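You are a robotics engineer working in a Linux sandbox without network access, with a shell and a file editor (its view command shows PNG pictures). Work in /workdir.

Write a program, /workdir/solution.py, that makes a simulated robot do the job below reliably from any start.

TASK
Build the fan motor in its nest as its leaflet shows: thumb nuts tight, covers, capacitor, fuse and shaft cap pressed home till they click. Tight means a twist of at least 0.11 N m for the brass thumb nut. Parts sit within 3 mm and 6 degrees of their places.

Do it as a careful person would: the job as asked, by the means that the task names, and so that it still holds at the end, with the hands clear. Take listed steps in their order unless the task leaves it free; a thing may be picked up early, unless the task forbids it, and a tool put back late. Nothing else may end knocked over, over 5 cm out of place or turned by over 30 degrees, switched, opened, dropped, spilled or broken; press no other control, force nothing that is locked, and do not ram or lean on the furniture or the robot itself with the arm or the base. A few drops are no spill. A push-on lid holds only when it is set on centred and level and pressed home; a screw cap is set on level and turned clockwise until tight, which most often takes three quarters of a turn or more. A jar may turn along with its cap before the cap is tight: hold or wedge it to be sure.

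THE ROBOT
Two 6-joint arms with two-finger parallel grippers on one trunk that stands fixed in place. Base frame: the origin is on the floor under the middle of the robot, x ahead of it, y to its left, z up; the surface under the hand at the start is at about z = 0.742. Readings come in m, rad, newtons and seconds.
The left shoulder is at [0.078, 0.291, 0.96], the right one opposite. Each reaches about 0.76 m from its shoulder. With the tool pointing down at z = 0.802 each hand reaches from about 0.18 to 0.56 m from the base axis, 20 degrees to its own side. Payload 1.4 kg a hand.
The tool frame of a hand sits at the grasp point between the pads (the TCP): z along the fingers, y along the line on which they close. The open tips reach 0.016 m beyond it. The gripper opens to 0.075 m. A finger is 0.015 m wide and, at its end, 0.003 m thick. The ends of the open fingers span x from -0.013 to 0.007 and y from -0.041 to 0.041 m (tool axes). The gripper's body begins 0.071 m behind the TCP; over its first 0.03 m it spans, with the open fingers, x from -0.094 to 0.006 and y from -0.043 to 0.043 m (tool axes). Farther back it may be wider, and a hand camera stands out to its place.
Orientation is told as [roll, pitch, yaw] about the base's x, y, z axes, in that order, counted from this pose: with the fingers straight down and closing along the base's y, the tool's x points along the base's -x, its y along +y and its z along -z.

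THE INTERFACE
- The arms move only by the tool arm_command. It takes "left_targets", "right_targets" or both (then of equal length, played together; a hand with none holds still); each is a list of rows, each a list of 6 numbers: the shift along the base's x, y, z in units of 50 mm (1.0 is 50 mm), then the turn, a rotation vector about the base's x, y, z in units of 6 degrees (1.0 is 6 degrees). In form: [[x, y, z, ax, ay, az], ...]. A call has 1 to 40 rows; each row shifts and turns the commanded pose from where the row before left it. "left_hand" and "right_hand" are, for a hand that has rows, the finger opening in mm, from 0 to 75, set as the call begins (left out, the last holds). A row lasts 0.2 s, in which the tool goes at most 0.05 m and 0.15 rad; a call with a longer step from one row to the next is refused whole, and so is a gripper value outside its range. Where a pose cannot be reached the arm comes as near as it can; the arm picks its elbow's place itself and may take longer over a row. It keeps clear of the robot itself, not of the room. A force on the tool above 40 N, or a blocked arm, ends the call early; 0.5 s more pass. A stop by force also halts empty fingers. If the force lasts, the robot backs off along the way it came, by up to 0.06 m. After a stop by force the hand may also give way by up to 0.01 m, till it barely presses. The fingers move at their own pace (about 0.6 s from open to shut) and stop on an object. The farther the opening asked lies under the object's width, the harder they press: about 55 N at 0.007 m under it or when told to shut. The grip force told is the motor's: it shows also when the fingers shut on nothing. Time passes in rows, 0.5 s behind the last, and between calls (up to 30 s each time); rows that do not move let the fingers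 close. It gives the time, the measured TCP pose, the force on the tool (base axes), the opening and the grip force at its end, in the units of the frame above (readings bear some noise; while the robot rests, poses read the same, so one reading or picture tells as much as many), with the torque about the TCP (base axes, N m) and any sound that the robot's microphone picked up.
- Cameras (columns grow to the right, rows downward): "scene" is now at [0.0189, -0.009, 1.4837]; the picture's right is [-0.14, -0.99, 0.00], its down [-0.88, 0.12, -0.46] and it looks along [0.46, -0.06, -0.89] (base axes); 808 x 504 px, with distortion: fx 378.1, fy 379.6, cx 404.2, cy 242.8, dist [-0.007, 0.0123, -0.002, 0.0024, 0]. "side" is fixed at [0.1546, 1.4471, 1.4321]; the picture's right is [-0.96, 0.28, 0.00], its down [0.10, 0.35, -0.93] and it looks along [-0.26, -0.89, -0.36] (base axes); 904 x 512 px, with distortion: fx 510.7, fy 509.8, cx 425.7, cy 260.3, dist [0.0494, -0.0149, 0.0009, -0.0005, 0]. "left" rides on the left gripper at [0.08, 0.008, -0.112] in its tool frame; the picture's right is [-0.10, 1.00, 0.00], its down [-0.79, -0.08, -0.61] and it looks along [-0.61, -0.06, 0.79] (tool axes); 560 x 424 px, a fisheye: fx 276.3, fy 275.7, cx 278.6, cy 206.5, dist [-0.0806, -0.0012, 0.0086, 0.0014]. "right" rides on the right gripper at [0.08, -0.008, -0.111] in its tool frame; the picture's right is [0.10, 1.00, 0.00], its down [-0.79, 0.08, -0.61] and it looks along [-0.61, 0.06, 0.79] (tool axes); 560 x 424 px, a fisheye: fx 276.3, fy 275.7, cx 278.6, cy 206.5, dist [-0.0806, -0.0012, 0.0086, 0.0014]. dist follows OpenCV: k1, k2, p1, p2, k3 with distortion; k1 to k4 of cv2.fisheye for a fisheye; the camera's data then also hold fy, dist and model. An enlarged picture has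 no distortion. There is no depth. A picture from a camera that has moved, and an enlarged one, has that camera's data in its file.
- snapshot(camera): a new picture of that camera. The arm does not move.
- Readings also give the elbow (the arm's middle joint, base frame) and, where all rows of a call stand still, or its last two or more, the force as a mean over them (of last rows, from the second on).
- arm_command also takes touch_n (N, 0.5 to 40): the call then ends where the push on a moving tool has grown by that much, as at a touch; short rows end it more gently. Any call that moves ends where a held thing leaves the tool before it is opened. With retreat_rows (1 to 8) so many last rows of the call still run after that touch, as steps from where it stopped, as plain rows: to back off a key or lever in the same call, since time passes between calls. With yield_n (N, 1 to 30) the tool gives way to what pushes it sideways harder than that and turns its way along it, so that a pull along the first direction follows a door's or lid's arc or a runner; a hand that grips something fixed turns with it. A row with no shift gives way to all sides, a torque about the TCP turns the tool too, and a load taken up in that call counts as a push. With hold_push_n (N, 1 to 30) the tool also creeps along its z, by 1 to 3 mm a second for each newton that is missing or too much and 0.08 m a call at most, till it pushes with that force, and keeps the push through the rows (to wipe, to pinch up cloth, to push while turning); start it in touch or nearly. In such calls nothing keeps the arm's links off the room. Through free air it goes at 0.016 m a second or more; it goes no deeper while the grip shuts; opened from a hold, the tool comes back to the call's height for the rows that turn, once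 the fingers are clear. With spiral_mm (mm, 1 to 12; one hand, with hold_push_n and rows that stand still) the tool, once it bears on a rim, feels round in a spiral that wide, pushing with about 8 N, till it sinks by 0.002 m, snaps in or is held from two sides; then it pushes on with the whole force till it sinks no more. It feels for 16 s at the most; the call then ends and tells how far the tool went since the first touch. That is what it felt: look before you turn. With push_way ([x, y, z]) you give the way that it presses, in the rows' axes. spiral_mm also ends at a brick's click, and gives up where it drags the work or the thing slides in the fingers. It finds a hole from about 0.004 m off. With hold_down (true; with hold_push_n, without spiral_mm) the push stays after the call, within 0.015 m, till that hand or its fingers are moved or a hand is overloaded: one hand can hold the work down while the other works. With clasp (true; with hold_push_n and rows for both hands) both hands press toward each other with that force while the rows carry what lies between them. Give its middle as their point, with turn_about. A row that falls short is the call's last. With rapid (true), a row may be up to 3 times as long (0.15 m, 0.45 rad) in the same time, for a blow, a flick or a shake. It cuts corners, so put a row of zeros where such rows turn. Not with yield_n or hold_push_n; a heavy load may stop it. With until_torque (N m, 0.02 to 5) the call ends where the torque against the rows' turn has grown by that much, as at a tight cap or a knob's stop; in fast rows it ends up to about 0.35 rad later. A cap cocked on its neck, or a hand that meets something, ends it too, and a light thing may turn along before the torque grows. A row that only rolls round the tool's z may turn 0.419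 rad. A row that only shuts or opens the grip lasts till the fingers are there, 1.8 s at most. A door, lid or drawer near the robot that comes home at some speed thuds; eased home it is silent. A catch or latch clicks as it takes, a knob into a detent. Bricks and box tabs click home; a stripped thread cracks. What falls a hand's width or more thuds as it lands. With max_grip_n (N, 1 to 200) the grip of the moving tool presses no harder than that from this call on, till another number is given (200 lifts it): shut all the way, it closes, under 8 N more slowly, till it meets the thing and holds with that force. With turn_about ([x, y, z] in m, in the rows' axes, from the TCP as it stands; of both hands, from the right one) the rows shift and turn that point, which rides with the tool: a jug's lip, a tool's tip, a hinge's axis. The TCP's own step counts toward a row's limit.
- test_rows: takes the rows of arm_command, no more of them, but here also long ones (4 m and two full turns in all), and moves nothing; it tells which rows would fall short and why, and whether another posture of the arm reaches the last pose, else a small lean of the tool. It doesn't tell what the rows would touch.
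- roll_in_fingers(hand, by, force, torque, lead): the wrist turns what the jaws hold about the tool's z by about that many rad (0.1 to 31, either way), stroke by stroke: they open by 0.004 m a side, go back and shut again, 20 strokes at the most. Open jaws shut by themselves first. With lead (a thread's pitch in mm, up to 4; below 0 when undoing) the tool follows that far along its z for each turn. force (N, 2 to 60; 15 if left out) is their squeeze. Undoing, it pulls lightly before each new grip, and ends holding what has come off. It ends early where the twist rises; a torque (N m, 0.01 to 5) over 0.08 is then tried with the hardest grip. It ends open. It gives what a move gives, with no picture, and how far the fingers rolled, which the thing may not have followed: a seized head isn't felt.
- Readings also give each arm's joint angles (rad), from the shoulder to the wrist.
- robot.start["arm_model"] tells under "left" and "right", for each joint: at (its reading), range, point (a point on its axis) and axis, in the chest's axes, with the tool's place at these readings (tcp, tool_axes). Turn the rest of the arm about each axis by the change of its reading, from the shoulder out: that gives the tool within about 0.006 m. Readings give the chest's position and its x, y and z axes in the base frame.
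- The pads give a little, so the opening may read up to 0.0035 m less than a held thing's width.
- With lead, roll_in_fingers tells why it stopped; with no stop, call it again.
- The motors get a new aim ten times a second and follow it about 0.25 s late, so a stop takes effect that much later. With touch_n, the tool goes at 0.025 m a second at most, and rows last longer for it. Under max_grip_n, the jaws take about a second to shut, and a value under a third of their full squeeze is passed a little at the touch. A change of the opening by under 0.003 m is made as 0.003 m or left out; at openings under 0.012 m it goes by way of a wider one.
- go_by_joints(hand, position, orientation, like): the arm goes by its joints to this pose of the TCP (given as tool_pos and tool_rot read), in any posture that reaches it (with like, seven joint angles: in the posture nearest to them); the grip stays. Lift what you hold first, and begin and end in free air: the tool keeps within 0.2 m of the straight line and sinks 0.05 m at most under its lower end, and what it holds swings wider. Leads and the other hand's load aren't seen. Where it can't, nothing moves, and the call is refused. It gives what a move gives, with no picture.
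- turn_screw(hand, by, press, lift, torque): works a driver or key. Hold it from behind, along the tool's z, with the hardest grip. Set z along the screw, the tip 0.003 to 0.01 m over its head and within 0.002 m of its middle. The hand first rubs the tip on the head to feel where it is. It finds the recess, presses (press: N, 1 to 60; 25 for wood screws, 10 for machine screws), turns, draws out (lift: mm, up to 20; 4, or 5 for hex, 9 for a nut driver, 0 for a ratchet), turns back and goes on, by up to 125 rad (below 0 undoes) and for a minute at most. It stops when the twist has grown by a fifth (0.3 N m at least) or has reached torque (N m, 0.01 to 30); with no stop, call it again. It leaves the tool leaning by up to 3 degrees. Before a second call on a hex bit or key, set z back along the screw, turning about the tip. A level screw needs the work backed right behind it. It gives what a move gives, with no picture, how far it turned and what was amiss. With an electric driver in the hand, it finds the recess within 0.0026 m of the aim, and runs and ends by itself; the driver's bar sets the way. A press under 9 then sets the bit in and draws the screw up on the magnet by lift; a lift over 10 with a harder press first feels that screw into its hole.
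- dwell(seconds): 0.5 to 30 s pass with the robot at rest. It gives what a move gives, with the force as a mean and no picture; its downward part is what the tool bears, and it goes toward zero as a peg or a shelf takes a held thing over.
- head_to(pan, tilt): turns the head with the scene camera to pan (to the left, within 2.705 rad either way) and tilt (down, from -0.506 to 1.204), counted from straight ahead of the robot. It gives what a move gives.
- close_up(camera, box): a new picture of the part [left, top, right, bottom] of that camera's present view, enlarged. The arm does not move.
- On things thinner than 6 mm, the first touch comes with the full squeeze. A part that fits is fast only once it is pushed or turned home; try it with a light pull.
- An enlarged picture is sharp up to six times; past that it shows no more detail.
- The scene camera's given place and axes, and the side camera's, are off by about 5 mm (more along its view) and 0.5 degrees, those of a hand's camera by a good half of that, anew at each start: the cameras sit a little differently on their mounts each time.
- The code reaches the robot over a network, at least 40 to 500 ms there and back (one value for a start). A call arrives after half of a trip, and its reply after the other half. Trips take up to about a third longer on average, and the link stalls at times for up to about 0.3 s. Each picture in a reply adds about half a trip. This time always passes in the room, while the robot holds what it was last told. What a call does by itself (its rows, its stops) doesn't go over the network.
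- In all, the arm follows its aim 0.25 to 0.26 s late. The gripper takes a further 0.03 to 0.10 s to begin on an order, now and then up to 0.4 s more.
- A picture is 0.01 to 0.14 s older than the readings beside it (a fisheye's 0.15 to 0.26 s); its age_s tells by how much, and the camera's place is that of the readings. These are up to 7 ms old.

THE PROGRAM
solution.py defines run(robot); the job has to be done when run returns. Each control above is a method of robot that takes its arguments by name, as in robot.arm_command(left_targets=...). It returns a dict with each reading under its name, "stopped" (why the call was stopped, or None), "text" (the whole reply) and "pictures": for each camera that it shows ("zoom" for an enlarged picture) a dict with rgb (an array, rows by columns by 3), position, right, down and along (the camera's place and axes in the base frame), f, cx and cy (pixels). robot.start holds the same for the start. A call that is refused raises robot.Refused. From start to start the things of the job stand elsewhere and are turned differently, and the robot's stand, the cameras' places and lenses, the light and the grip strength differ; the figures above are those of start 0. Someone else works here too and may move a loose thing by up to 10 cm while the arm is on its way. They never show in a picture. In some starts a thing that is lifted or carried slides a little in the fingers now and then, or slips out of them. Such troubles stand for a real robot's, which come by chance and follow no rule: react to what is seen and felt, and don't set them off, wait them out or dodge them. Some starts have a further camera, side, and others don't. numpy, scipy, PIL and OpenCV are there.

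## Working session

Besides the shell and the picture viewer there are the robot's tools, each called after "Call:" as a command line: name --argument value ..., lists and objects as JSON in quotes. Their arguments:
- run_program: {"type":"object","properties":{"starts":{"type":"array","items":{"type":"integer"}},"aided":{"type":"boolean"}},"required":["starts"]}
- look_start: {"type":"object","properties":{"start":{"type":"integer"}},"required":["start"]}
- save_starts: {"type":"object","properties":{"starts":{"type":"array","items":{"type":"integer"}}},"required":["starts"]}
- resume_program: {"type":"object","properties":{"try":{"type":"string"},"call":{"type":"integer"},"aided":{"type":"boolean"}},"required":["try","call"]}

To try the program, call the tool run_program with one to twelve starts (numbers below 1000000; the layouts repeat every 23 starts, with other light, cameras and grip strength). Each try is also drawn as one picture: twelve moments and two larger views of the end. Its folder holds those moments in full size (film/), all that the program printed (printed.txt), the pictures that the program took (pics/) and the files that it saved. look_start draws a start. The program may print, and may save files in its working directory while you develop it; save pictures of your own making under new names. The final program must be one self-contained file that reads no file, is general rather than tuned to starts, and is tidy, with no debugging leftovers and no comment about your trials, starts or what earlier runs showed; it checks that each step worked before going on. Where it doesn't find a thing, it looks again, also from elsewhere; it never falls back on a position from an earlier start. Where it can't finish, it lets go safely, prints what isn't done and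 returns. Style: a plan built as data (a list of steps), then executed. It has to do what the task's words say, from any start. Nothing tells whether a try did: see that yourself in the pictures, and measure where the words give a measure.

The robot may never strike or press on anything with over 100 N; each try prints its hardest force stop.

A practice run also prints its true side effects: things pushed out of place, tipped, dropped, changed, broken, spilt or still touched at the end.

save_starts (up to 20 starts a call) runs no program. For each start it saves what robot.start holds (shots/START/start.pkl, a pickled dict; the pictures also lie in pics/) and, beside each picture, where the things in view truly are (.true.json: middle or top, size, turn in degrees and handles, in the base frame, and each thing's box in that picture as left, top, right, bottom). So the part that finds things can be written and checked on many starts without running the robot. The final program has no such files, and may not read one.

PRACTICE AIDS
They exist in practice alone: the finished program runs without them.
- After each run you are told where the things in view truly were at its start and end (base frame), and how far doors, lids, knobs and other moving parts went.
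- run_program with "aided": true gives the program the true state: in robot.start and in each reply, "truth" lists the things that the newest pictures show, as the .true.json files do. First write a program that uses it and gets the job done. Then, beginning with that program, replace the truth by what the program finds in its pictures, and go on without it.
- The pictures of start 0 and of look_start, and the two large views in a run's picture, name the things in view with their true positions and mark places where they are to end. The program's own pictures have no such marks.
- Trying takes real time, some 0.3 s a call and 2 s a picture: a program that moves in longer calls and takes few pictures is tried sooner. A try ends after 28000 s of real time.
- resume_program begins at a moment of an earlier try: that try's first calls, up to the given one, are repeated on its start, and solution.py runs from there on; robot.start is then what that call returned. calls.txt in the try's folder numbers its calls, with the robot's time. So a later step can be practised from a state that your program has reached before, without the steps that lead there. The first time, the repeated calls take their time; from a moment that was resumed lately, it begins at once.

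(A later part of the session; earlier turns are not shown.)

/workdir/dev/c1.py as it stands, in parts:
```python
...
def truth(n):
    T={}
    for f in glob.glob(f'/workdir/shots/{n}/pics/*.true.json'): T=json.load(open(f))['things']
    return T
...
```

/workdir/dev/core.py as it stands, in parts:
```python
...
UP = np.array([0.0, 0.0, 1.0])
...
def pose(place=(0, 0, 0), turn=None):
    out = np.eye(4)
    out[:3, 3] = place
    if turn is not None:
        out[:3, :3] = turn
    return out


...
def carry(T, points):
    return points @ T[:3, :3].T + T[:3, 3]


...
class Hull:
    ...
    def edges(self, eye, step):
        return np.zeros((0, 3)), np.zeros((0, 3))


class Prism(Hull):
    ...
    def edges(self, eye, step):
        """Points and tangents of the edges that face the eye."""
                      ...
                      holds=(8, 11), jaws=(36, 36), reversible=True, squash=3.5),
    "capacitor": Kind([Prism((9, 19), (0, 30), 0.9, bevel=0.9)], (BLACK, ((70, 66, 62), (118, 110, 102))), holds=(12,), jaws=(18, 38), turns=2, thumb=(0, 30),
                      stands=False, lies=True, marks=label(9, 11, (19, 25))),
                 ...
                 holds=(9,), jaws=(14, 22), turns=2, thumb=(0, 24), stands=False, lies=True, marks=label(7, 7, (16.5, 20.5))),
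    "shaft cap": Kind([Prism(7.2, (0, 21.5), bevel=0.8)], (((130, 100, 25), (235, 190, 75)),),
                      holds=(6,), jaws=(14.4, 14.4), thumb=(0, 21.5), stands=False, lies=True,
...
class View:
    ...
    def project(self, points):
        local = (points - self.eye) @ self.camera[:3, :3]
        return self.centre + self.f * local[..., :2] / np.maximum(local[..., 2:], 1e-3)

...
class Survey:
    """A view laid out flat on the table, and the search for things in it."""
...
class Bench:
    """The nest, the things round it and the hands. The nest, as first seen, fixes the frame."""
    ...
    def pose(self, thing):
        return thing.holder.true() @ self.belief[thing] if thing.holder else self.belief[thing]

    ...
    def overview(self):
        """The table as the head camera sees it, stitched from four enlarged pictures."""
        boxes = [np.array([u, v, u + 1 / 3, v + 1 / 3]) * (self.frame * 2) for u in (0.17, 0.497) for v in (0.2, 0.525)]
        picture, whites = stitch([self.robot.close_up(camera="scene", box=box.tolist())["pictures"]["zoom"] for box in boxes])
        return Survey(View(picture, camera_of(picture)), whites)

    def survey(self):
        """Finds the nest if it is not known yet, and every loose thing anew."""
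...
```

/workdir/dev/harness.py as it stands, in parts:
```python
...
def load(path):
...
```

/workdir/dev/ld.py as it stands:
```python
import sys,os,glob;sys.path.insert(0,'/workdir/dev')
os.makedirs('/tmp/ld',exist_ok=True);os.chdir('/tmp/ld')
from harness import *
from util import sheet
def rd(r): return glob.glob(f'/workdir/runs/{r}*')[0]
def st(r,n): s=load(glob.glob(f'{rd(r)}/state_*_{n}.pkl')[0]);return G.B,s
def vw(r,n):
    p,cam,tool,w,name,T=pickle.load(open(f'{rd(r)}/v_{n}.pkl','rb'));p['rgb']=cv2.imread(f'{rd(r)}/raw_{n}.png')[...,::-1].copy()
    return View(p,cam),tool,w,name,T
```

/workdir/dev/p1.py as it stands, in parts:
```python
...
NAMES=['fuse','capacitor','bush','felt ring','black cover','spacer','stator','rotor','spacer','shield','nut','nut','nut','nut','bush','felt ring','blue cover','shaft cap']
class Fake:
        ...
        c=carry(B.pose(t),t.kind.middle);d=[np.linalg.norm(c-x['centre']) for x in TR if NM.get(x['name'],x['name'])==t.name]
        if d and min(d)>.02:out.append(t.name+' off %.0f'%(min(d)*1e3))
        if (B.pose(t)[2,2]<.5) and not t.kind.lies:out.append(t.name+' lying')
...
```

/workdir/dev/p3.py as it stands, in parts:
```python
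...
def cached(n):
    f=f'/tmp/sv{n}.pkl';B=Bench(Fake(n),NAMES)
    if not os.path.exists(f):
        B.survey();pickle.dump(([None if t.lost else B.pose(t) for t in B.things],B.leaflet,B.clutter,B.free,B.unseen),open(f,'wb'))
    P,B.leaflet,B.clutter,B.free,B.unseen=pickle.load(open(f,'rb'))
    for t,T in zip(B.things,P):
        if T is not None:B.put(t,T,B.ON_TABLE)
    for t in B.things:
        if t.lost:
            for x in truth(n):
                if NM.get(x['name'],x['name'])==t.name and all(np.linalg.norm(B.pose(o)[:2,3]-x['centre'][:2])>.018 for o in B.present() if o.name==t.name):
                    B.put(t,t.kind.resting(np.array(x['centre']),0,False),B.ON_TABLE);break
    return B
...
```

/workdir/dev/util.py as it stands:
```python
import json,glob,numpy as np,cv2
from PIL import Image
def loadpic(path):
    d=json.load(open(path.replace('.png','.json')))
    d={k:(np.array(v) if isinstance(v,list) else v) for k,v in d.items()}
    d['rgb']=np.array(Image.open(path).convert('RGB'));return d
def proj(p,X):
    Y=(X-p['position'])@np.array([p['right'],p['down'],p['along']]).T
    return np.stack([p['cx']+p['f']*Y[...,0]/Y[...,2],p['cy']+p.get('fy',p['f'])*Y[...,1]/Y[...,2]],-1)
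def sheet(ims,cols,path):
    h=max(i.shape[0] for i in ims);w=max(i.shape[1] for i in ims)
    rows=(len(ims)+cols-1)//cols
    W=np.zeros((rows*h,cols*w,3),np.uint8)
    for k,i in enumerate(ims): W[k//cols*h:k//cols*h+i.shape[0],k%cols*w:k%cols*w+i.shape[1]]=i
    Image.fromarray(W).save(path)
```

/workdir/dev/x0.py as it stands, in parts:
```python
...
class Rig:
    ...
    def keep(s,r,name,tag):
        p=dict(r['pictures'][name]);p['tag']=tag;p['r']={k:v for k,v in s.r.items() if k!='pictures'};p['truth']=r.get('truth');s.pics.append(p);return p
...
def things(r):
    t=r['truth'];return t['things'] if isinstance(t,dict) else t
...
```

View /workdir/pics/b.png

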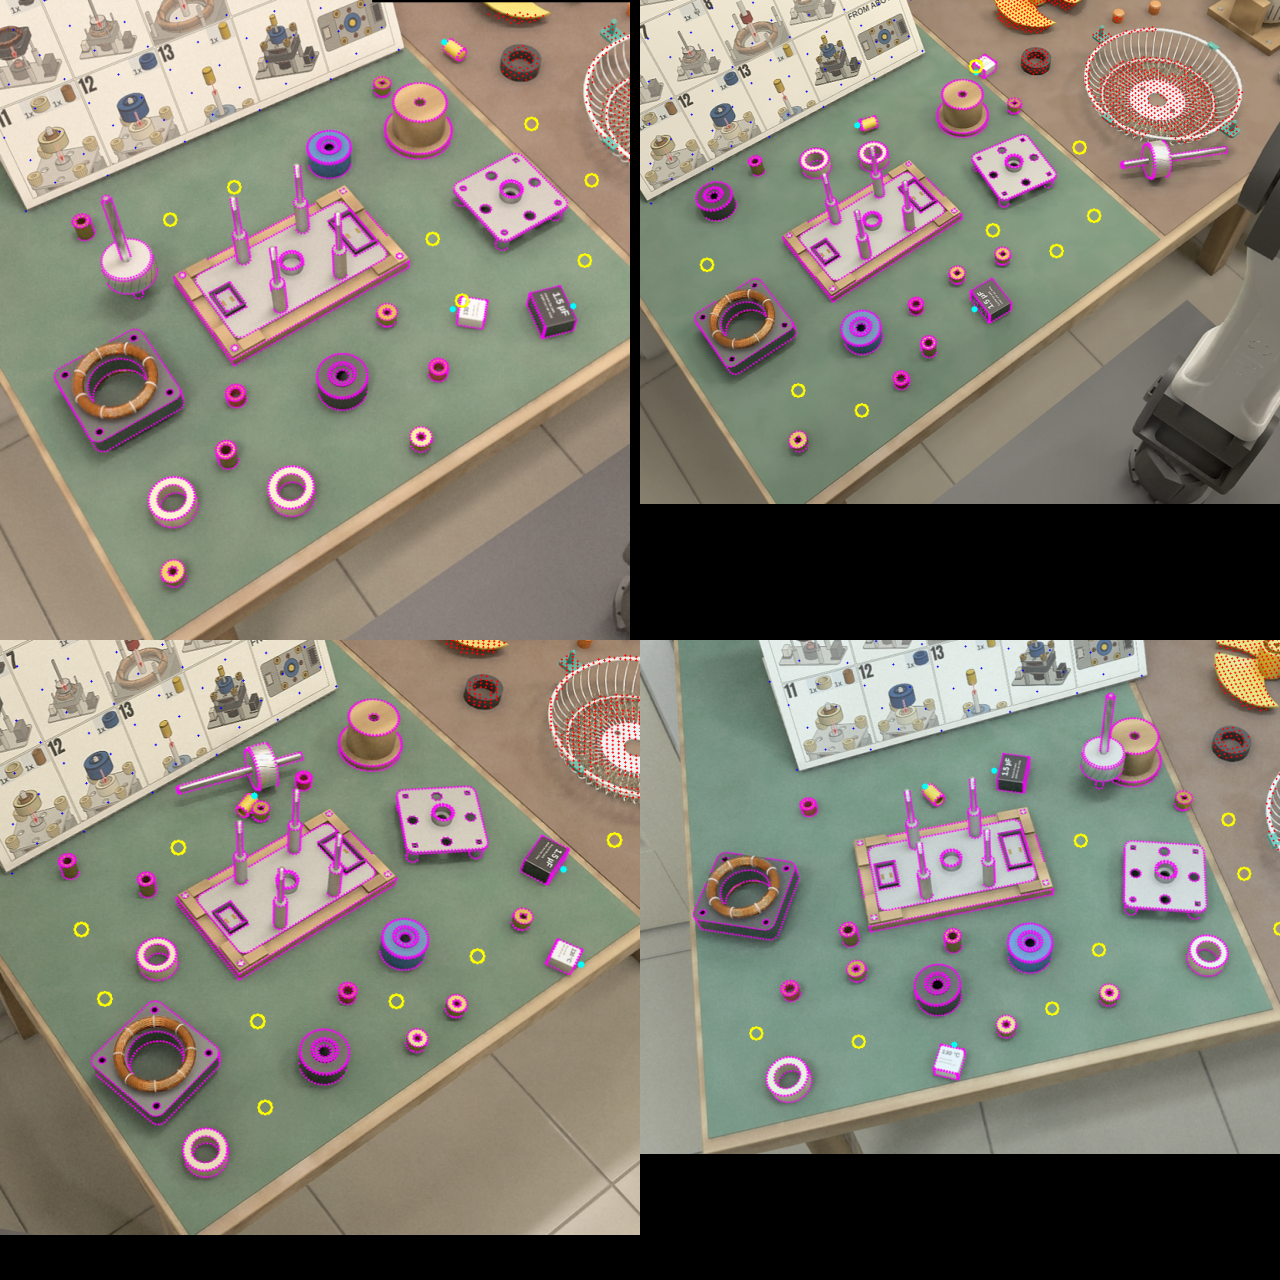

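View /workdir/pics/a.png

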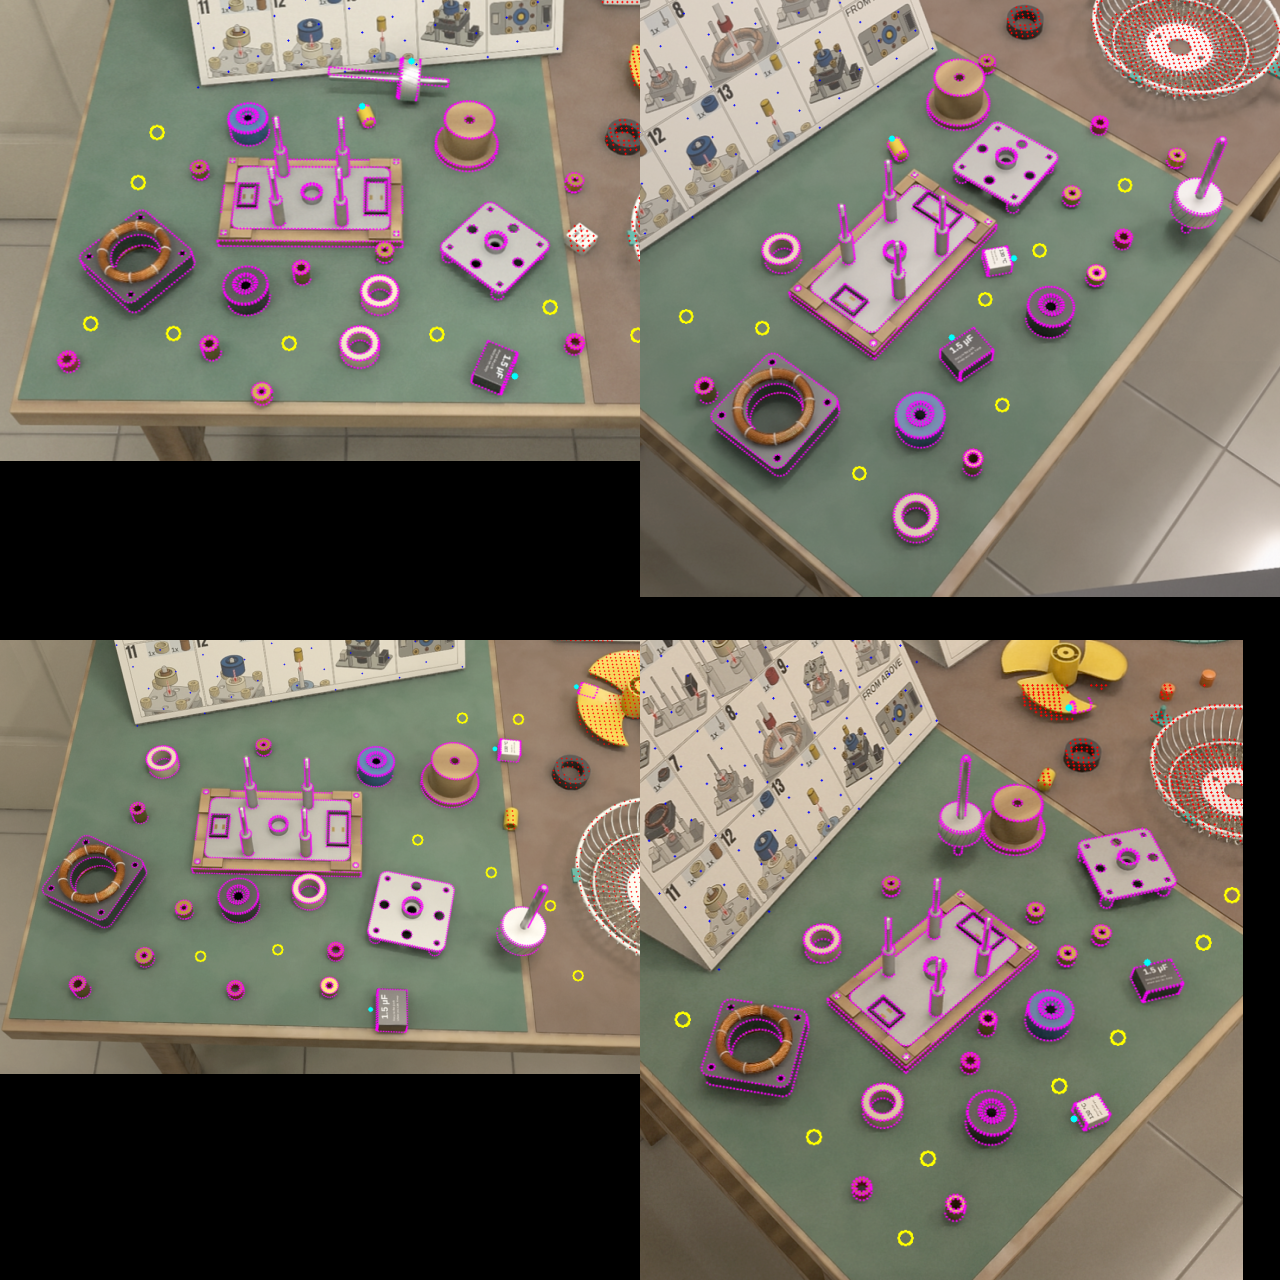

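```bash
cd /workdir
cat src/35_survey.py
```

```text
# ---------------------------------------------------------------- finding things

def stitch(pictures):
    """One picture from enlarged parts of the same view, exposed like the darkest; and what is white in each part."""
    f = pictures[0]["f"]
    centres = [np.array([p["cx"], p["cy"]]) * f / p["f"] for p in pictures]
    centre = np.max(centres, 0)
    size = np.max([centre - c + np.array(p["rgb"].shape[1::-1]) * f / p["f"] for p, c in zip(pictures, centres)], 0)
    layers = [cv2.warpAffine(p["rgb"], np.c_[np.eye(2) * f / p["f"], centre - c], (int(size[0]) - 1, int(size[1]) - 1))
              for p, c in zip(pictures, centres)]
    covered = [cv2.erode(np.uint8(layer.max(-1) > 0), np.ones((3, 3))) > 0 for layer in layers]
    links, ratios = [np.ones(len(layers))], [0.0]
    for i, j in itertools.combinations(range(len(layers)), 2):
        a, b = (layer[covered[i] & covered[j]].ravel() for layer in (layers[i], layers[j]))
        fair = (np.minimum(a, b) > 30) & (np.maximum(a, b) < 230)
        if fair.sum() > 1000:
            links.append(np.eye(len(layers))[i] - np.eye(len(layers))[j])
            ratios.append(np.log(a[fair].mean() / b[fair].mean()))
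    exposures = np.linalg.lstsq(np.array(links), ratios, rcond=None)[0]
    shares, rgb = np.exp(exposures.min() - exposures), np.zeros_like(layers[0])
    for k in np.argsort(shares):
        rgb[covered[k]] = layers[k][covered[k]] * shares[k]
    return dict(pictures[0], rgb=rgb, cx=centre[0], cy=centre[1]), 255 * shares


def white_balance(rgb):
    """The gains that give the green work mat its plain colour."""
    pixels = rgb[::3, ::3].reshape(-1, 3).astype(np.float32)
    green = pixels[(pixels[:, 1] > 1.1 * pixels[:, 0]) & (pixels[:, 1] > 1.1 * pixels[:, 2]) & (pixels[:, 1] > 40)]
    return np.float32(MAT) / np.median(green, 0) if len(green) > 200 else np.ones(3, np.float32)


def shades(rgb):
    """Two measures of hue and a weak one of brightness."""
    log = np.log(np.float32(rgb) + 8)
    return np.stack([log[..., 0] - log[..., 1], log[..., 2] - log[..., 1], log[..., 1] * 0.5], -1)


@dataclass(eq=False)
class Sighting:
    kind: Kind
    pose: np.ndarray
    score: float

    @property
    def middle(self):
        return carry(self.pose, self.kind.bulk.middle)

    def meets(self, other):
        """Whether the other's middle lies within this one's bulk, as seen from above."""
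        local = carry(inverse(self.pose), np.r_[other.middle[:2], self.middle[2]])
        return (self.kind.bulk.planes @ np.r_[local, 1]).max() < 5 * MM


class Survey:
    """A view laid out flat on the table, and the search for things in it."""

    CELL = 2 * MM

    def __init__(self, view, whites=(255,)):
        gains = white_balance(view.rgb)
        self.view, self.whites = view, np.outer(np.unique(np.round(whites, -1)), gains)
        self.shade = shades(cv2.GaussianBlur(view.rgb, (0, 0), 0.8) * gains)
        x, y = np.meshgrid(np.arange(0.1, 0.95, self.CELL), np.arange(-0.8, 0.8, self.CELL), indexing="ij")
        self.cells = np.stack([x, y, np.full_like(x, TABLE_Z)], -1)
        self.pixels = view.project(self.cells)
        self.seen = view.holds(self.pixels, 2) & (view.depth(self.cells) > 0.02)
        self.flat = self.flatten(self.shade)
        self.mat = self.likeness(self.flat, GREEN, BROWN) * self.seen

    def likeness(self, shade, *colours):
        """How well, from 0 to 1, each shade lies in the range of one of the colours, overexposed or not."""
        best, glaring = 0, [np.minimum(np.outer((0.8, 1.05), bright), white)
                            for _, bright in colours for white in self.whites if (bright > white).any()]
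        for colour in (*colours, *glaring):
            dark, bright = shades(colour)
            along = np.clip((shade[..., 2:] - dark[2]) / max(bright[2] - dark[2], 1e-3), 0, 1)
            width = 0.06 + 0.1 * np.linalg.norm(dark[:2])
            best = np.maximum(best, np.exp(-0.5 * ((shade - dark - along * (bright - dark)) ** 2).sum(-1) / width ** 2))
        return best

    def flatten(self, image):
        return self.view.sample(image, self.pixels)

    def blur(self, image, width):
        size = (2 * round(width / self.CELL) + 1,) * 2
        return cv2.blur(cv2.blur(cv2.blur(np.float32(image), size), size), size).clip(0)

    def blobs(self, masks, radius, count, alone=True):
        """The pixels where some masks of the flat map gather most, at a size and with the mat round them."""
        score = np.prod([self.blur(mask, radius * 0.9) for mask in masks], 0) ** (1 / len(masks))
        if alone:
            around = self.blur(np.minimum(self.mat * 2, 1), radius * 0.6 + 0.02)
            score = (score - 0.5 * self.blur(np.max(masks, 0), radius * 2) / len(masks) ** 2) * around ** 2
        size = 2 * int(radius / self.CELL) + 1
        rows, cols = np.nonzero((score == cv2.dilate(score, np.ones((size, size)))) & (score > 0.005))
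        order = np.argsort(-score[rows, cols])[:count]
        return list(self.pixels[rows[order], cols[order]])

    def plausible(self, kind, T, others):
        """How much the picture has the kind's colours inside its outline, and the mat round it."""
        inside, covered = self.view.silhouette([(kind.solids, T)]), self.view.silhouette(others)
        u, v, w, h = cv2.boundingRect(inside)
        box = np.s_[max(v - 12, 0):v + h + 12, max(u - 12, 0):u + w + 12]
        shade, inside, free = self.shade[box], inside[box], covered[box] == 0
        rim = (cv2.dilate(inside, np.ones((15, 15))) > cv2.dilate(inside, np.ones((5, 5)))) & free
        inside = (inside > 0) & free
        if inside.sum() < 30 or rim.sum() < 30:
            return 0.0
        own, mat = self.likeness(shade, *kind.colours), self.likeness(shade, GREEN, BROWN)
        return min(1, own[inside].mean() / 0.55) * min(1, mat[rim].mean() / 0.35) * (1 - 0.6 * own[rim].mean())

    def examine(self, kind, pixel, others, attitudes, leniency=0.0):
        """The best fit of the kind near a pixel, standing or lying and at any turn."""
        view, guesses, reach = self.view, [], 0.007 + 0.6 * kind.bulk.half.min()
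        for lying in attitudes:
            level = carry(kind.resting((0, 0), 0, lying), kind.bulk.middle)[2]
            place = view.onto_level(pixel, level)
            prior = spread((10, 10, 0.3), (0.2, 0.2, 8))
            if lying and kind.height > 0.1:
                prior = spread((10, 10, 2), 9)
            period = 2 * np.pi / (max(kind.turns, 1) if not lying else 1 if len(kind.solids) > 1 else 2)
            step = np.clip(0.005 / kind.radius, 5 * DEG, 15 * DEG)
            yaws = np.arange(0, period, step) if lying or kind.turns else [0.0]
            tries = []
            for yaw in yaws:
                T = kind.resting(place, yaw, lying)
                score, twist = view.shifts([(kind.solids, T)], others, place, prior, reach, 1)[0]
                tries.append((score, moved(T, twist[:3]), prior))
            guesses += sorted(tries, key=lambda one: -one[0])[:3]
        sightings = []
        for _, T, prior in guesses:
            fit = view.fit([(kind.solids, T)], others, carry(T, kind.bulk.middle), prior)
            T = fit.motion @ T
            colour = leniency + (1 - leniency) * self.plausible(kind, T, others)
            usual = kind.lies if T[2, 2] < 0.7 else kind.stands
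            sightings.append(Sighting(kind, T, fit.support ** 2 * colour * (1 if usual else 0.6)))
        best = max(sightings, key=lambda one: one.score)
        if kind.marks and best.score > 0.1:
            T = view.right_way_round(kind, best.pose)
            best.pose = view.fit([(kind.solids, T)], others, best.middle, spread((3, 3, 0.3), (0.2, 0.2, 4))).motion @ T
        return best

    def leaflet(self, nest):
        """The pose of the leaflet behind the nest: its foot runs along x, and it leans toward y."""
        paper = self.blur(self.likeness(self.flat, PAPER) * self.seen, 3 * MM)
        facing = spin(2, 0 if nest[0, 1] > 0 else np.pi)

        def step(T, along):
            cells = [(carry(T, np.c_[along, np.full((len(along), 2), (y, 0))]) - self.cells[0, 0]) / self.CELL
                     for y in (8 * MM, -8 * MM)]
            behind, before = (self.view.sample(paper, c[:, 1::-1]) for c in cells)
            return behind - before

        feet = (nest @ pose(turn=facing) @ pose((0, back, 0), spin(2, turn * DEG))
                for back in np.arange(0.07, 0.35, 0.004) for turn in range(-15, 16, 2))
        foot = max(feet, key=lambda T: step(T, np.linspace(-0.12, 0.2, 30)).sum())
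        along = np.arange(-0.45, 0.45, 0.005)
        return foot @ pose((along[np.argmax(np.convolve(step(foot, along), np.ones(85), "same"))], 0, 0))

    def find(self, wanted, others, area, doubts=(), thorough=False):
        """Sightings for a list of kinds, the surest first; no two take up the same room.

        Doubts are pairs of a kind and a place where it was sought in vain. A thorough search tries whatever
        is not mat, in any attitude, and goes less by colour.
        """
        area = area & self.seen & (self.flatten(self.view.silhouette(others)) == 0)
        sightings = []
        for kind in dict.fromkeys(wanted):
            radius, count = kind.bulk.half.mean(), wanted.count(kind) + 4
            pixels = self.blobs([self.likeness(self.flat, colour) * area for colour in kind.colours], radius, count, kind is not NEST)
            if thorough:
                odd = self.blobs([np.maximum(1 - 2 * self.mat, 0) * area], radius, count + 3)
                sightings += [self.examine(kind, pixel, others, (0, 1), 0.35) for pixel in pixels + odd]
            else:
                attitudes = [lying for lying in (0, 1) if (kind.lies if lying else kind.stands)]
                sightings += [self.examine(kind, pixel, others, attitudes) for pixel in pixels]
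        for one, (kind, place) in itertools.product(sightings, doubts):
            one.score *= 0.4 if one.kind is kind and np.linalg.norm(one.middle - place) < 15 * MM else 1
        found, wanted = [], list(wanted)
        for one in sorted(sightings, key=lambda one: -one.score):
            apart = not any(one.meets(other) or other.meets(one) for other in found)
            if one.score > 0.15 and one.kind in wanted and apart:
                found.append(one)
                wanted.remove(one.kind)
        return found
```

```bash
cd /workdir; cat src/30_vision.py
```

```text
# ---------------------------------------------------------------- fitting solids to a picture

def camera_of(picture):
    axes = np.array([picture["right"], picture["down"], picture["along"]]).T
    return pose(picture["position"], Rotation.from_matrix(axes).as_matrix())


class View:
    """An enlarged picture and the pose of its camera. Bodies are pairs of solids and a pose."""

    TONES = np.array([[0.33, 0.34, 0.33], [0.9, -0.9, 0.0], [0.35, 0.35, -0.7]], np.float32)
    RIM = 48

    def __init__(self, picture, camera):
        self.rgb, self.f = picture["rgb"], picture["f"]
        self.centre = np.array([picture["cx"], picture["cy"]])
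        self.size = np.array(self.rgb.shape[1::-1])
        self.camera = camera
        exposure = np.float32(np.clip(95 / (np.median(self.rgb[::4, ::4].mean(-1)) + 1), 0.9, 2))
        self.tones = cv2.GaussianBlur(self.rgb * exposure, (0, 0), 1.0) @ self.TONES.T
        self.responses = {}

    @property
    def eye(self):
        return self.camera[:3, 3]

    def depth(self, points):
        return (points - self.eye) @ self.camera[:3, 2]

    def project(self, points):
        local = (points - self.eye) @ self.camera[:3, :3]
        return self.centre + self.f * local[..., :2] / np.maximum(local[..., 2:], 1e-3)

    def holds(self, pixels, margin=0):
        return ((pixels > margin) & (pixels < self.size - 1 - margin)).all(-1)

    def onto_level(self, pixels, z):
        rays = np.concatenate([(pixels - self.centre) / self.f, np.ones_like(pixels[..., :1])], -1)
        rays = rays @ self.camera[:3, :3].T
        return self.eye + rays * (z - self.eye[2]) / rays[..., 2:]

    @staticmethod
    def sample(image, pixels):
        grid = pixels.astype(np.float32).reshape(len(pixels), -1, 2)
        out = cv2.remap(image, grid, None, cv2.INTER_LINEAR, borderMode=cv2.BORDER_REPLICATE)
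        return out.reshape(pixels.shape[:-1] + image.shape[2:])

    def visible(self, points, bodies, slack=0.9 * MM):
        seen = self.holds(self.project(points), 4)
        for solids, T in bodies:
            back = inverse(T)
            eye, local = carry(back, self.eye), carry(back, points)
            for solid in solids:
                seen[seen] = ~solid.hides(eye, local[seen], slack)
        return seen

    def silhouette(self, bodies):
        mask = np.zeros(self.rgb.shape[:2], np.uint8)
        for solids, T in bodies:
            for solid in solids:
                corners = carry(T, solid.corners)
                corners = corners[self.depth(corners) > 0.01]
                if len(corners) > 2:
                    cv2.fillConvexPoly(mask, cv2.convexHull(self.project(corners).round().astype(np.int32)), 1)
        return mask

    def marked(self, kind, T):
        """How much more than a plain face the kind's marks stand out from its colour, if it has this pose."""
        places, normals = (np.array(column, float) for column in zip(*kind.marks))
        places, normals = carry(T, places * MM), normals @ T[:3, :3].T
        facing = (normals * unit(self.eye - places)).sum(1)
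        if facing.max() < 0.15:
            return 0.0
        own = np.median(self.sample(self.tones, self.project(carry(T, kind.skin * 0.7 + kind.middle * 0.3)))[:, 0])
        seen = self.sample(self.tones, self.project(places[facing > 0.15]))[:, 0]
        return (np.sqrt(np.mean(((seen - own) / (own + 20)) ** 2)) - 0.3) * facing.max()

    def right_way_round(self, kind, T):
        """Of the ways in which a marked thing could lie within the same outline, the one that its marks show."""
        ways = 4 if abs(kind.height / 2 - kind.bulk.half[1]) < 2 * MM else 2
        turned = [motion(np.r_[0, 0, 0, UP * 2 * np.pi * k / ways], carry(T, kind.middle)) @ T for k in range(ways)]
        return T if T[2, 2] > 0.7 else max(turned, key=lambda one: self.marked(kind, one))

    def edges(self, bodies, others=(), gap=7):
        """Points and tangents of the visible edges of the bodies, some `gap` pixels apart."""
        points, tangents = [np.zeros((0, 3))], [np.zeros((0, 3))]
        for solids, T in bodies:
            eye = carry(inverse(T), self.eye)
            for solid in solids:
                step = gap * max(np.linalg.norm(solid.middle - eye), 0.05) / self.f
                p, t = solid.edges(eye, step)
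                points.append(carry(T, p))
                tangents.append(t @ T[:3, :3].T)
        points, tangents = np.vstack(points), np.vstack(tangents)
        seen = self.visible(points, [*bodies, *others])
        return points[seen], tangents[seen]

    def normals(self, points, tangents):
        pixels = self.project(points)
        along = unit(self.project(points + 1e-4 * tangents) - pixels)
        return pixels, along @ np.array([[0, 1], [-1, 0]])

    def crossings(self, pixels, normals, reach):
        """Offsets and weights of the picture's edges along each normal."""
        steps = np.arange(-reach - 2, reach + 3)
        along = normals @ np.array([[0, -1], [1, 0]])
        grid = (pixels[:, None, None] + steps[None, :, None, None] * normals[:, None, None]
                + np.array([-2.5, 0, 2.5])[None, None, :, None] * along[:, None, None])
        strip = self.sample(self.tones, grid)
        profile = strip.mean(2)
        slope = np.linalg.norm(profile[:, 2:] - profile[:, :-2], axis=-1) / 2
        sideways = np.linalg.norm(strip[:, 2:-2, 2] - strip[:, 2:-2, 0], axis=-1) / 5
        left, mid, right = slope[:, :-2], slope[:, 1:-1], slope[:, 2:]
        peak = (mid > left) & (mid >= right)
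        offsets = steps[2:-2] + np.where(peak, (right - left) / np.maximum(2 * (2 * mid - left - right), 1e-6), 0)
        weights = peak * mid ** 2 / (mid ** 2 + 3.0 ** 2 + (3 * sideways) ** 2) * (mid / (mid + 6)) ** 0.5
        return offsets, weights

    def response(self, shrink):
        """Edge strength in eight directions on a picture shrunk by a whole factor."""
        if shrink not in self.responses:
            w, h = self.size // shrink
            small = cv2.resize(self.tones[:h * shrink, :w * shrink], (w, h), interpolation=cv2.INTER_AREA)
            dx, dy = (cv2.Sobel(small, cv2.CV_32F, k, 1 - k) / 8 for k in (1, 0))
            xx, xy, yy = (dx * dx).sum(-1), (dx * dy).sum(-1), (dy * dy).sum(-1)
            c, s = np.cos(np.arange(8) * np.pi / 8), np.sin(np.arange(8) * np.pi / 8)
            maps = [(a * a * xx + 2 * a * b * xy + b * b * yy) / (xx + yy + 16) for a, b in zip(c, s)]
            maps = [(m ** 3).astype(np.float32) for m in maps]
            self.responses[shrink] = [np.pad(m - 0.7 * cv2.blur(m, (9, 9)), self.RIM) for m in maps]
        return self.responses[shrink]

    def shifts(self, bodies, others, about, prior, reach, count=3):
        """The best few twists, pure shifts within reach, that lay the edges on the picture's; with scores."""
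        points, tangents = self.edges(bodies, others, 8)
        if len(points) < 8:
            return [(0.0, np.zeros(6))]
        scale = np.median(self.depth(points)) / self.f
        shrink = int(np.clip(round(reach / scale / 16), 1, 5))
        r = min(int(reach / scale / shrink) + 1, self.RIM - 1)
        pixels, normals = self.normals(points, tangents)
        maps = self.response(shrink)
        bins = np.round(heading(normals.T) / (np.pi / 8)).astype(int) % 8
        score = np.zeros((2 * r + 1, 2 * r + 1), np.float32)
        for (u, v), b in zip(((pixels + 0.5) / shrink).astype(int) + self.RIM - r, bins):
            score += maps[b][v:v + 2 * r + 1, u:u + 2 * r + 1]
        rows, cols = np.nonzero(score == cv2.dilate(score, np.ones((5, 5))))
        order = np.argsort(-score[rows, cols])[:count]
        ray = (about - self.eye) / self.depth(about)
        across = self.camera[:3, :2] - np.outer(self.camera[:3, 2], ray @ self.camera[:3, :2])
        blend = prior[:3, :3] @ across @ np.linalg.inv(across.T @ prior[:3, :3] @ across) * scale * shrink
        return [(score[v, u] / len(points) ** 0.7, np.r_[blend @ [u - r, v - r], 0, 0, 0])
                for v, u in zip(rows[order], cols[order]) if score[v, u] >= min(0.6 * score.max(), score.max())]

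    def settle(self, bodies, others, about, prior, twist, widths):
        """Draws the bodies' edges onto the picture's, from a twist, with ever narrower windows."""
        information = np.linalg.inv(prior)
        for width in widths:
            start = motion(twist, about)
            points, tangents = self.edges([(s, start @ T) for s, T in bodies], others)
            if len(points) < 8:
                return Fit(np.eye(4), about, np.zeros((6, 6)), 0.0, 0)
            pixels, normals = self.normals(points, tangents)
            offsets, weights = self.crossings(pixels, normals, int(3 * width) + 2)
            local = (points - self.eye) @ self.camera[:3, :3]
            pull = np.c_[normals, -(normals * local[:, :2]).sum(1) / local[:, 2]] * self.f / local[:, 2:]
            pull = pull @ self.camera[:3, :3].T
            rates = np.c_[pull, np.cross(points - about - twist[:3], pull)]
            step = np.zeros(6)
            for _ in range(5):
                match = weights * np.exp(-0.5 * ((offsets - (rates @ step)[:, None]) / width) ** 2)
                total = match.sum(1)
                trust = total / (total + 0.15) * min(1, 60 / len(points)) ** 0.5 / max(width, 1) ** 2
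                aim = (match * offsets).sum(1) / np.maximum(total, 1e-9)
                gain = rates.T @ (rates * trust[:, None])
                step = np.linalg.solve(gain + information, rates.T @ (trust * aim) - information @ twist)
            twist = twist_of(motion(step, about + twist[:3]) @ start, about)
        return Fit(motion(twist, about), about, gain, float(np.minimum(total / 0.5, 1).mean()), len(points))

    def fit(self, bodies, others, about, prior, search=0.0):
        """The rigid motion, with covariance `prior` about a point, that fits the bodies to the picture."""
        starts = [np.zeros(6)]
        if search:
            ray, scored = unit(about - self.eye), []
            for way in (np.r_[ray, 0, 0, 0], np.r_[0, 0, 0, ray]):
                step = 1.3 * prior @ way / np.sqrt(way @ prior @ way)
                starts += [step, -step]
            for start in starts:
                tried = [(solids, motion(start, about) @ T) for solids, T in bodies]
                scored += [(score, start + shift)
                           for score, shift in self.shifts(tried, others, about + start[:3], prior, search, 2)]
            starts = [start for _, start in sorted(scored, key=lambda one: -one[0])[:3]]
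        fits = [self.settle(bodies, others, about, prior, start, (6, 4, 2.5, 1.6, 1.1)) for start in starts]
        return max(fits, key=lambda fit: fit.support * fit.count ** 0.3)


@dataclass
class Fit:
    motion: np.ndarray
    about: np.ndarray
    gain: np.ndarray
    support: float
    count: int
```

```bash
cd /workdir/dev; cat > p5.py <<'E'
# survey check for marked parts: crops of cap/fuse/capacitor + top sightings; refreshes /tmp/sv*.pkl
from p3 import *
from util import sheet
LOG=[]
_ex=Survey.examine
def ex(s,*a,**k):
    r=_ex(s,*a,**k);LOG.append((r,len(a)>4));return r
Survey.examine=ex
for n in map(int,sys.argv[1:]):
    LOG.clear();B=Bench(Fake(n),NAMES);B.survey();V=B.overview().view;TR=truth(n)
    pickle.dump(([None if t.lost else B.pose(t) for t in B.things],B.leaflet,B.clutter,B.free,B.unseen),open(f'/tmp/sv{n}.pkl','wb'))
    out=[];ims=[]
    for t in B.things[1:]:
        if t.lost:out.append(t.name+' LOST');continue
        c=carry(B.pose(t),t.kind.middle);d=[np.linalg.norm(c-x['centre']) for x in TR if NM.get(x['name'],x['name'])==t.name]
        if d and min(d)>.02:out.append(t.name+' off %.0f'%(min(d)*1e3))
        if (B.pose(t)[2,2]<.5) and not t.kind.lies:out.append(t.name+' lying')
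    for nm in ('shaft cap','fuse','capacitor'):
        t=[t for t in B.things if t.name==nm][0]
        if t.lost:ims.append(np.zeros((130,130,3),np.uint8));continue
        T=B.pose(t);u=V.project(carry(T,t.kind.middle));M=np.array([[1.5,0,65-1.5*u[0]],[0,1.5,65-1.5*u[1]]]);im=cv2.warpAffine(V.rgb,M,(130,130),flags=cv2.INTER_CUBIC)
        for p in V.project(V.edges([(t.kind.solids,T)],(),5)[0]):im[int(p[1]*1.5+M[1,2]+.5)%130,int(p[0]*1.5+M[0,2]+.5)%130]=(255,0,255)
        p=V.project(carry(T,UP*t.kind.height*1.3))*1.5+M[:,2];cv2.circle(im,(int(p[0]),int(p[1])),3,(0,255,255),-1);cv2.putText(im,str(n),(2,14),0,.5,(255,255,255));ims.append(im)
        L=sorted([(r.score,th,r.middle) for r,th in LOG if r.kind is t.kind],key=lambda x:-x[0]);keep=[]
        for s,th,m in L:
            if all(np.linalg.norm(m-k[2])>.01 for k in keep):keep.append((s,th,m))
        if keep[0][0]<.45 or keep[1][0]>.15:out.append(nm[:5]+' '+' '.join('%.2f%s(%.2f,%.2f)'%(s,'t'*th,*m[:2]) for s,th,m in keep[:3]))
    cv2.imwrite(f'/tmp/mk{n}.png',np.hstack(ims)[...,::-1]);print(n,out,flush=True)
E
cat > p5.sh <<'E'
cd /workdir/dev; (python p5.py 0 2 4 6 8 10 12 14 16 18 > /tmp/o1 2>&1 & python p5.py 1 3 5 7 9 11 13 15 17 19 > /tmp/o2 2>&1; wait); cat /tmp/o1 /tmp/o2 | sort -n
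python -c "
import cv2,numpy as np
I=[cv2.imread(f'/tmp/mk{n}.png') for n in range(20)];cv2.imwrite('/workdir/pics/a.png',np.vstack([np.hstack(I[k:k+3]+[I[0]*0]*(k+3-len(I) if k+3>len(I) else 0)) for k in range(0,20,3)]))"
E
time bash p5.sh
```

```text
0 ['shaft 0.44(0.55,-0.08) 0.12(0.59,-0.39) 0.08(0.53,0.01)', 'fuse 0.53(0.42,-0.27) 0.17(0.26,-0.08) 0.09(0.36,-0.18)', 'capac 0.42(0.29,0.00) 0.20(0.42,0.18) 0.04(0.54,-0.32)']
1 ['shaft 0.31(0.63,-0.59) 0.07(0.30,-0.06) 0.07(0.63,-0.70)', 'capac 0.58(0.32,-0.45) 0.16(0.49,-0.08) 0.10(0.44,-0.13)']
2 ['shaft 0.17(0.90,-0.22) 0.12(0.59,-0.14) 0.08(0.58,-0.21)', 'fuse 0.46(0.37,-0.17) 0.19(0.73,-0.06) 0.07(0.64,-0.28)', 'capac 0.57(0.51,-0.25) 0.15(0.42,0.10) 0.09(0.45,0.10)']
3 []
4 ['shaft 0.35(0.63,-0.37) 0.17(0.37,-0.31) 0.13(0.36,-0.37)', 'fuse 0.39(0.62,-0.55) 0.20(0.36,-0.63) 0.08(0.48,-0.45)', 'capac 0.60(0.32,-0.32) 0.18(0.57,0.00) 0.08(0.44,-0.12)']
5 ['spacer LOST', 'bush LOST', 'shaft 0.56(0.52,-0.34) 0.15(0.34,-0.43) 0.08(0.27,-0.45)', 'fuse 0.42(0.52,-0.57) 0.14(0.51,-0.42) 0.07(0.35,-0.48)']
6 ['fuse 0.74(0.60,-0.02) 0.25(0.70,0.06) 0.09(0.59,-0.15)']
7 ['fuse 0.60(0.52,-0.19) 0.33(0.72,0.13) 0.11(0.68,-0.03)', 'capac 0.37(0.63,-0.17) 0.07(0.36,0.13) 0.06(0.84,-0.10)']
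8 ['fuse 0.48(0.34,-0.04) 0.17(0.52,-0.27) 0.16(0.47,-0.25)', 'capac 0.43(0.65,-0.17) 0.07(0.41,-0.04) 0.07(0.53,0.11)']
9 ['shaft 0.40(0.39,0.14) 0.10(0.46,-0.22) 0.07(0.59,0.07)', 'fuse 0.42(0.57,-0.20) 0.10(0.51,-0.15) 0.10(0.74,-0.02)', 'capac 0.57(0.44,-0.00) 0.29(0.37,0.20) 0.06(0.31,-0.04)']
10 ['shaft 0.45(0.53,-0.36) 0.15(0.51,-0.18) 0.08(0.64,-0.16)', 'fuse 0.54(0.46,-0.10) 0.19(0.68,-0.03) 0.07(0.63,-0.24)']
11 ['capac 0.61(0.33,-0.03) 0.16(0.45,0.23) 0.07(0.48,0.23)']
12 ['nut off 91', 'nut lying', 'shaft 0.69(0.46,-0.25) 0.16(0.53,-0.18) 0.09(0.55,0.08)', 'fuse 0.52(0.44,-0.08) 0.17(0.81,-0.15) 0.13(0.81,-0.17)']
13 ['shaft 0.45(0.49,-0.03) 0.11(0.62,0.14) 0.08(0.47,0.26)', 'capac 0.52(0.51,-0.11) 0.17(0.36,0.27) 0.08(0.36,0.20)']
14 ['shaft 0.23(0.70,0.02) 0.13(0.37,0.11) 0.06(0.72,-0.32)', 'fuse 0.44(0.77,-0.03) 0.42(0.54,-0.20) 0.09(0.53,-0.07)']
15 ['capac 0.38(0.59,-0.16) 0.05(0.59,-0.38) 0.04(0.32,0.05)']
16 ['shaft 0.26(0.76,-0.15) 0.17(0.59,-0.17) 0.10(0.56,0.05)', 'fuse 0.43(0.51,-0.29) 0.17(0.47,-0.22) 0.09(0.55,-0.26)']
17 ['shaft 0.21(0.66,-0.04) 0.16(0.58,-0.21) 0.11(0.77,-0.15)', 'fuse 0.43(0.51,-0.13) 0.11(0.77,-0.30) 0.08(0.56,-0.33)']
18 ['shaft 0.21(0.71,-0.31) 0.05(0.63,0.10) 0.05(0.39,0.16)', 'capac 0.33(0.28,-0.06) 0.09(0.41,0.10) 0.08(0.40,0.25)']
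19 ['shaft 0.43(0.51,0.03) 0.06(0.63,-0.15) 0.06(0.43,-0.03)']
real	2m3.616s
user	4m0.570s
sys	0m2.679s
```

View /workdir/pics/a.png

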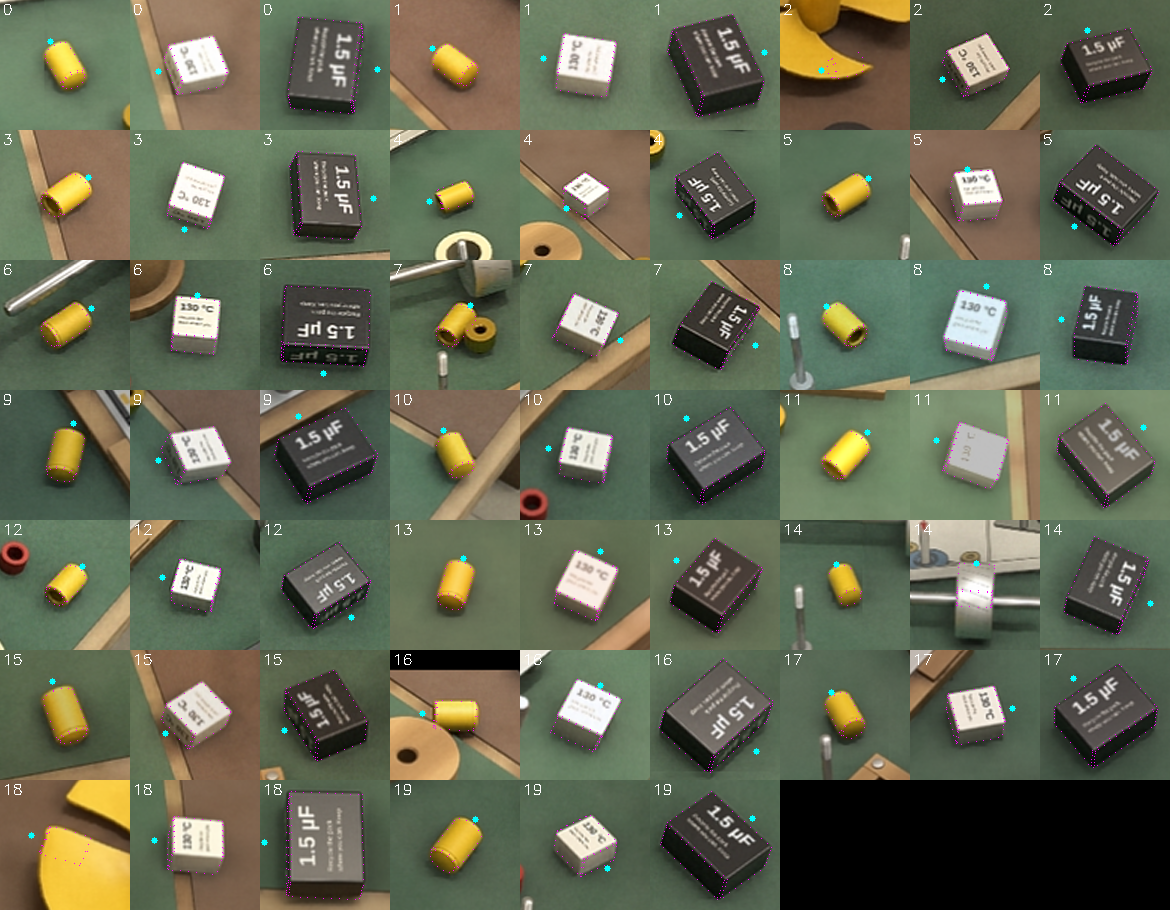

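```bash
cd /workdir; python - <<E
import pickle,sys
sys.path.insert(0,'dev')
from util import *
L=[p for r in ('005','007') for p in pickle.load(open(f'runs/{r}_start0/data.pkl','rb'))['pics'] if p['tag']=='cap']
print([(p['rgb'].shape,p['f']) for p in L])
sheet([p['rgb'] for p in L],3,'pics/a.png')
E
cd dev; cat > /tmp/g1.py <<'E'
import sys;sys.path.insert(0,'/workdir/dev')
from p3 import *
from util import sheet
ims=[]
for n,xy in ((3,None),(8,None),(12,None),(0,None),(9,None),(19,None),(2,(.79,-.17)),(18,(.555,-.21))):
    B=cached(n);S=Bench(Fake(n),NAMES).overview();V=S.view;t=B.things[-2]
    u=V.project(carry(B.pose(t),t.kind.middle) if xy is None else np.r_[xy,.75]);z=5 if xy is None else 3
    M=np.array([[z,0,140-z*u[0]],[0,z,140-z*u[1]]]);ims.append(cv2.warpAffine(V.rgb,M,(280,280),flags=cv2.INTER_CUBIC))
    print(n,V.f,round(1e3*np.linalg.norm(V.eye-B.pose(t)[:3,3])/V.f,3))
sheet(ims,4,'/workdir/pics/b.png')
E
python /tmp/g1.py; cat m5.py | head -40
```

```text
[((424, 560, 3), 276.3), ((560, 560, 3), 761.1), ((560, 560, 3), 1025.9)]
3 1046.1 0.821
8 1180.7 0.814
12 995.6 0.892
0 1127.0 0.802
9 1168.5 0.709
19 1282.5 0.688
2 1062.6 1.104
18 1285.6 0.823
exec(open('/workdir/dev/ld.py').read())
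from calib import calibrate,draw,crop
def views(name,lst,B=None):
    out=[]
    for r,ns in lst:
        for n in ns:
            V,tool,w,nm,T=vw(r,n);assert nm==name,(nm,n);oth=[(gripper(w)[:3],tool)]
            if B:oth+=B.bodies([B.nest])
            K=KINDS[name];f=V.fit([(K.solids,T)],oth,carry(T,K.middle),spread(3,3),.008);out.append([V,f.motion@T,oth,spread(3,2)])
    return out
def show(model,par,items,ks,size=420):
    ims=[]
    for k in ks:
        V,T,o,_=items[k];b=[(model(par),T)];ims.append(crop(V,draw(V,b,o,2,gap=9),b,2,pad=25,size=size)[::-1,::-1])
    sheet(ims,1700//size,'/workdir/pics/a.png')
```

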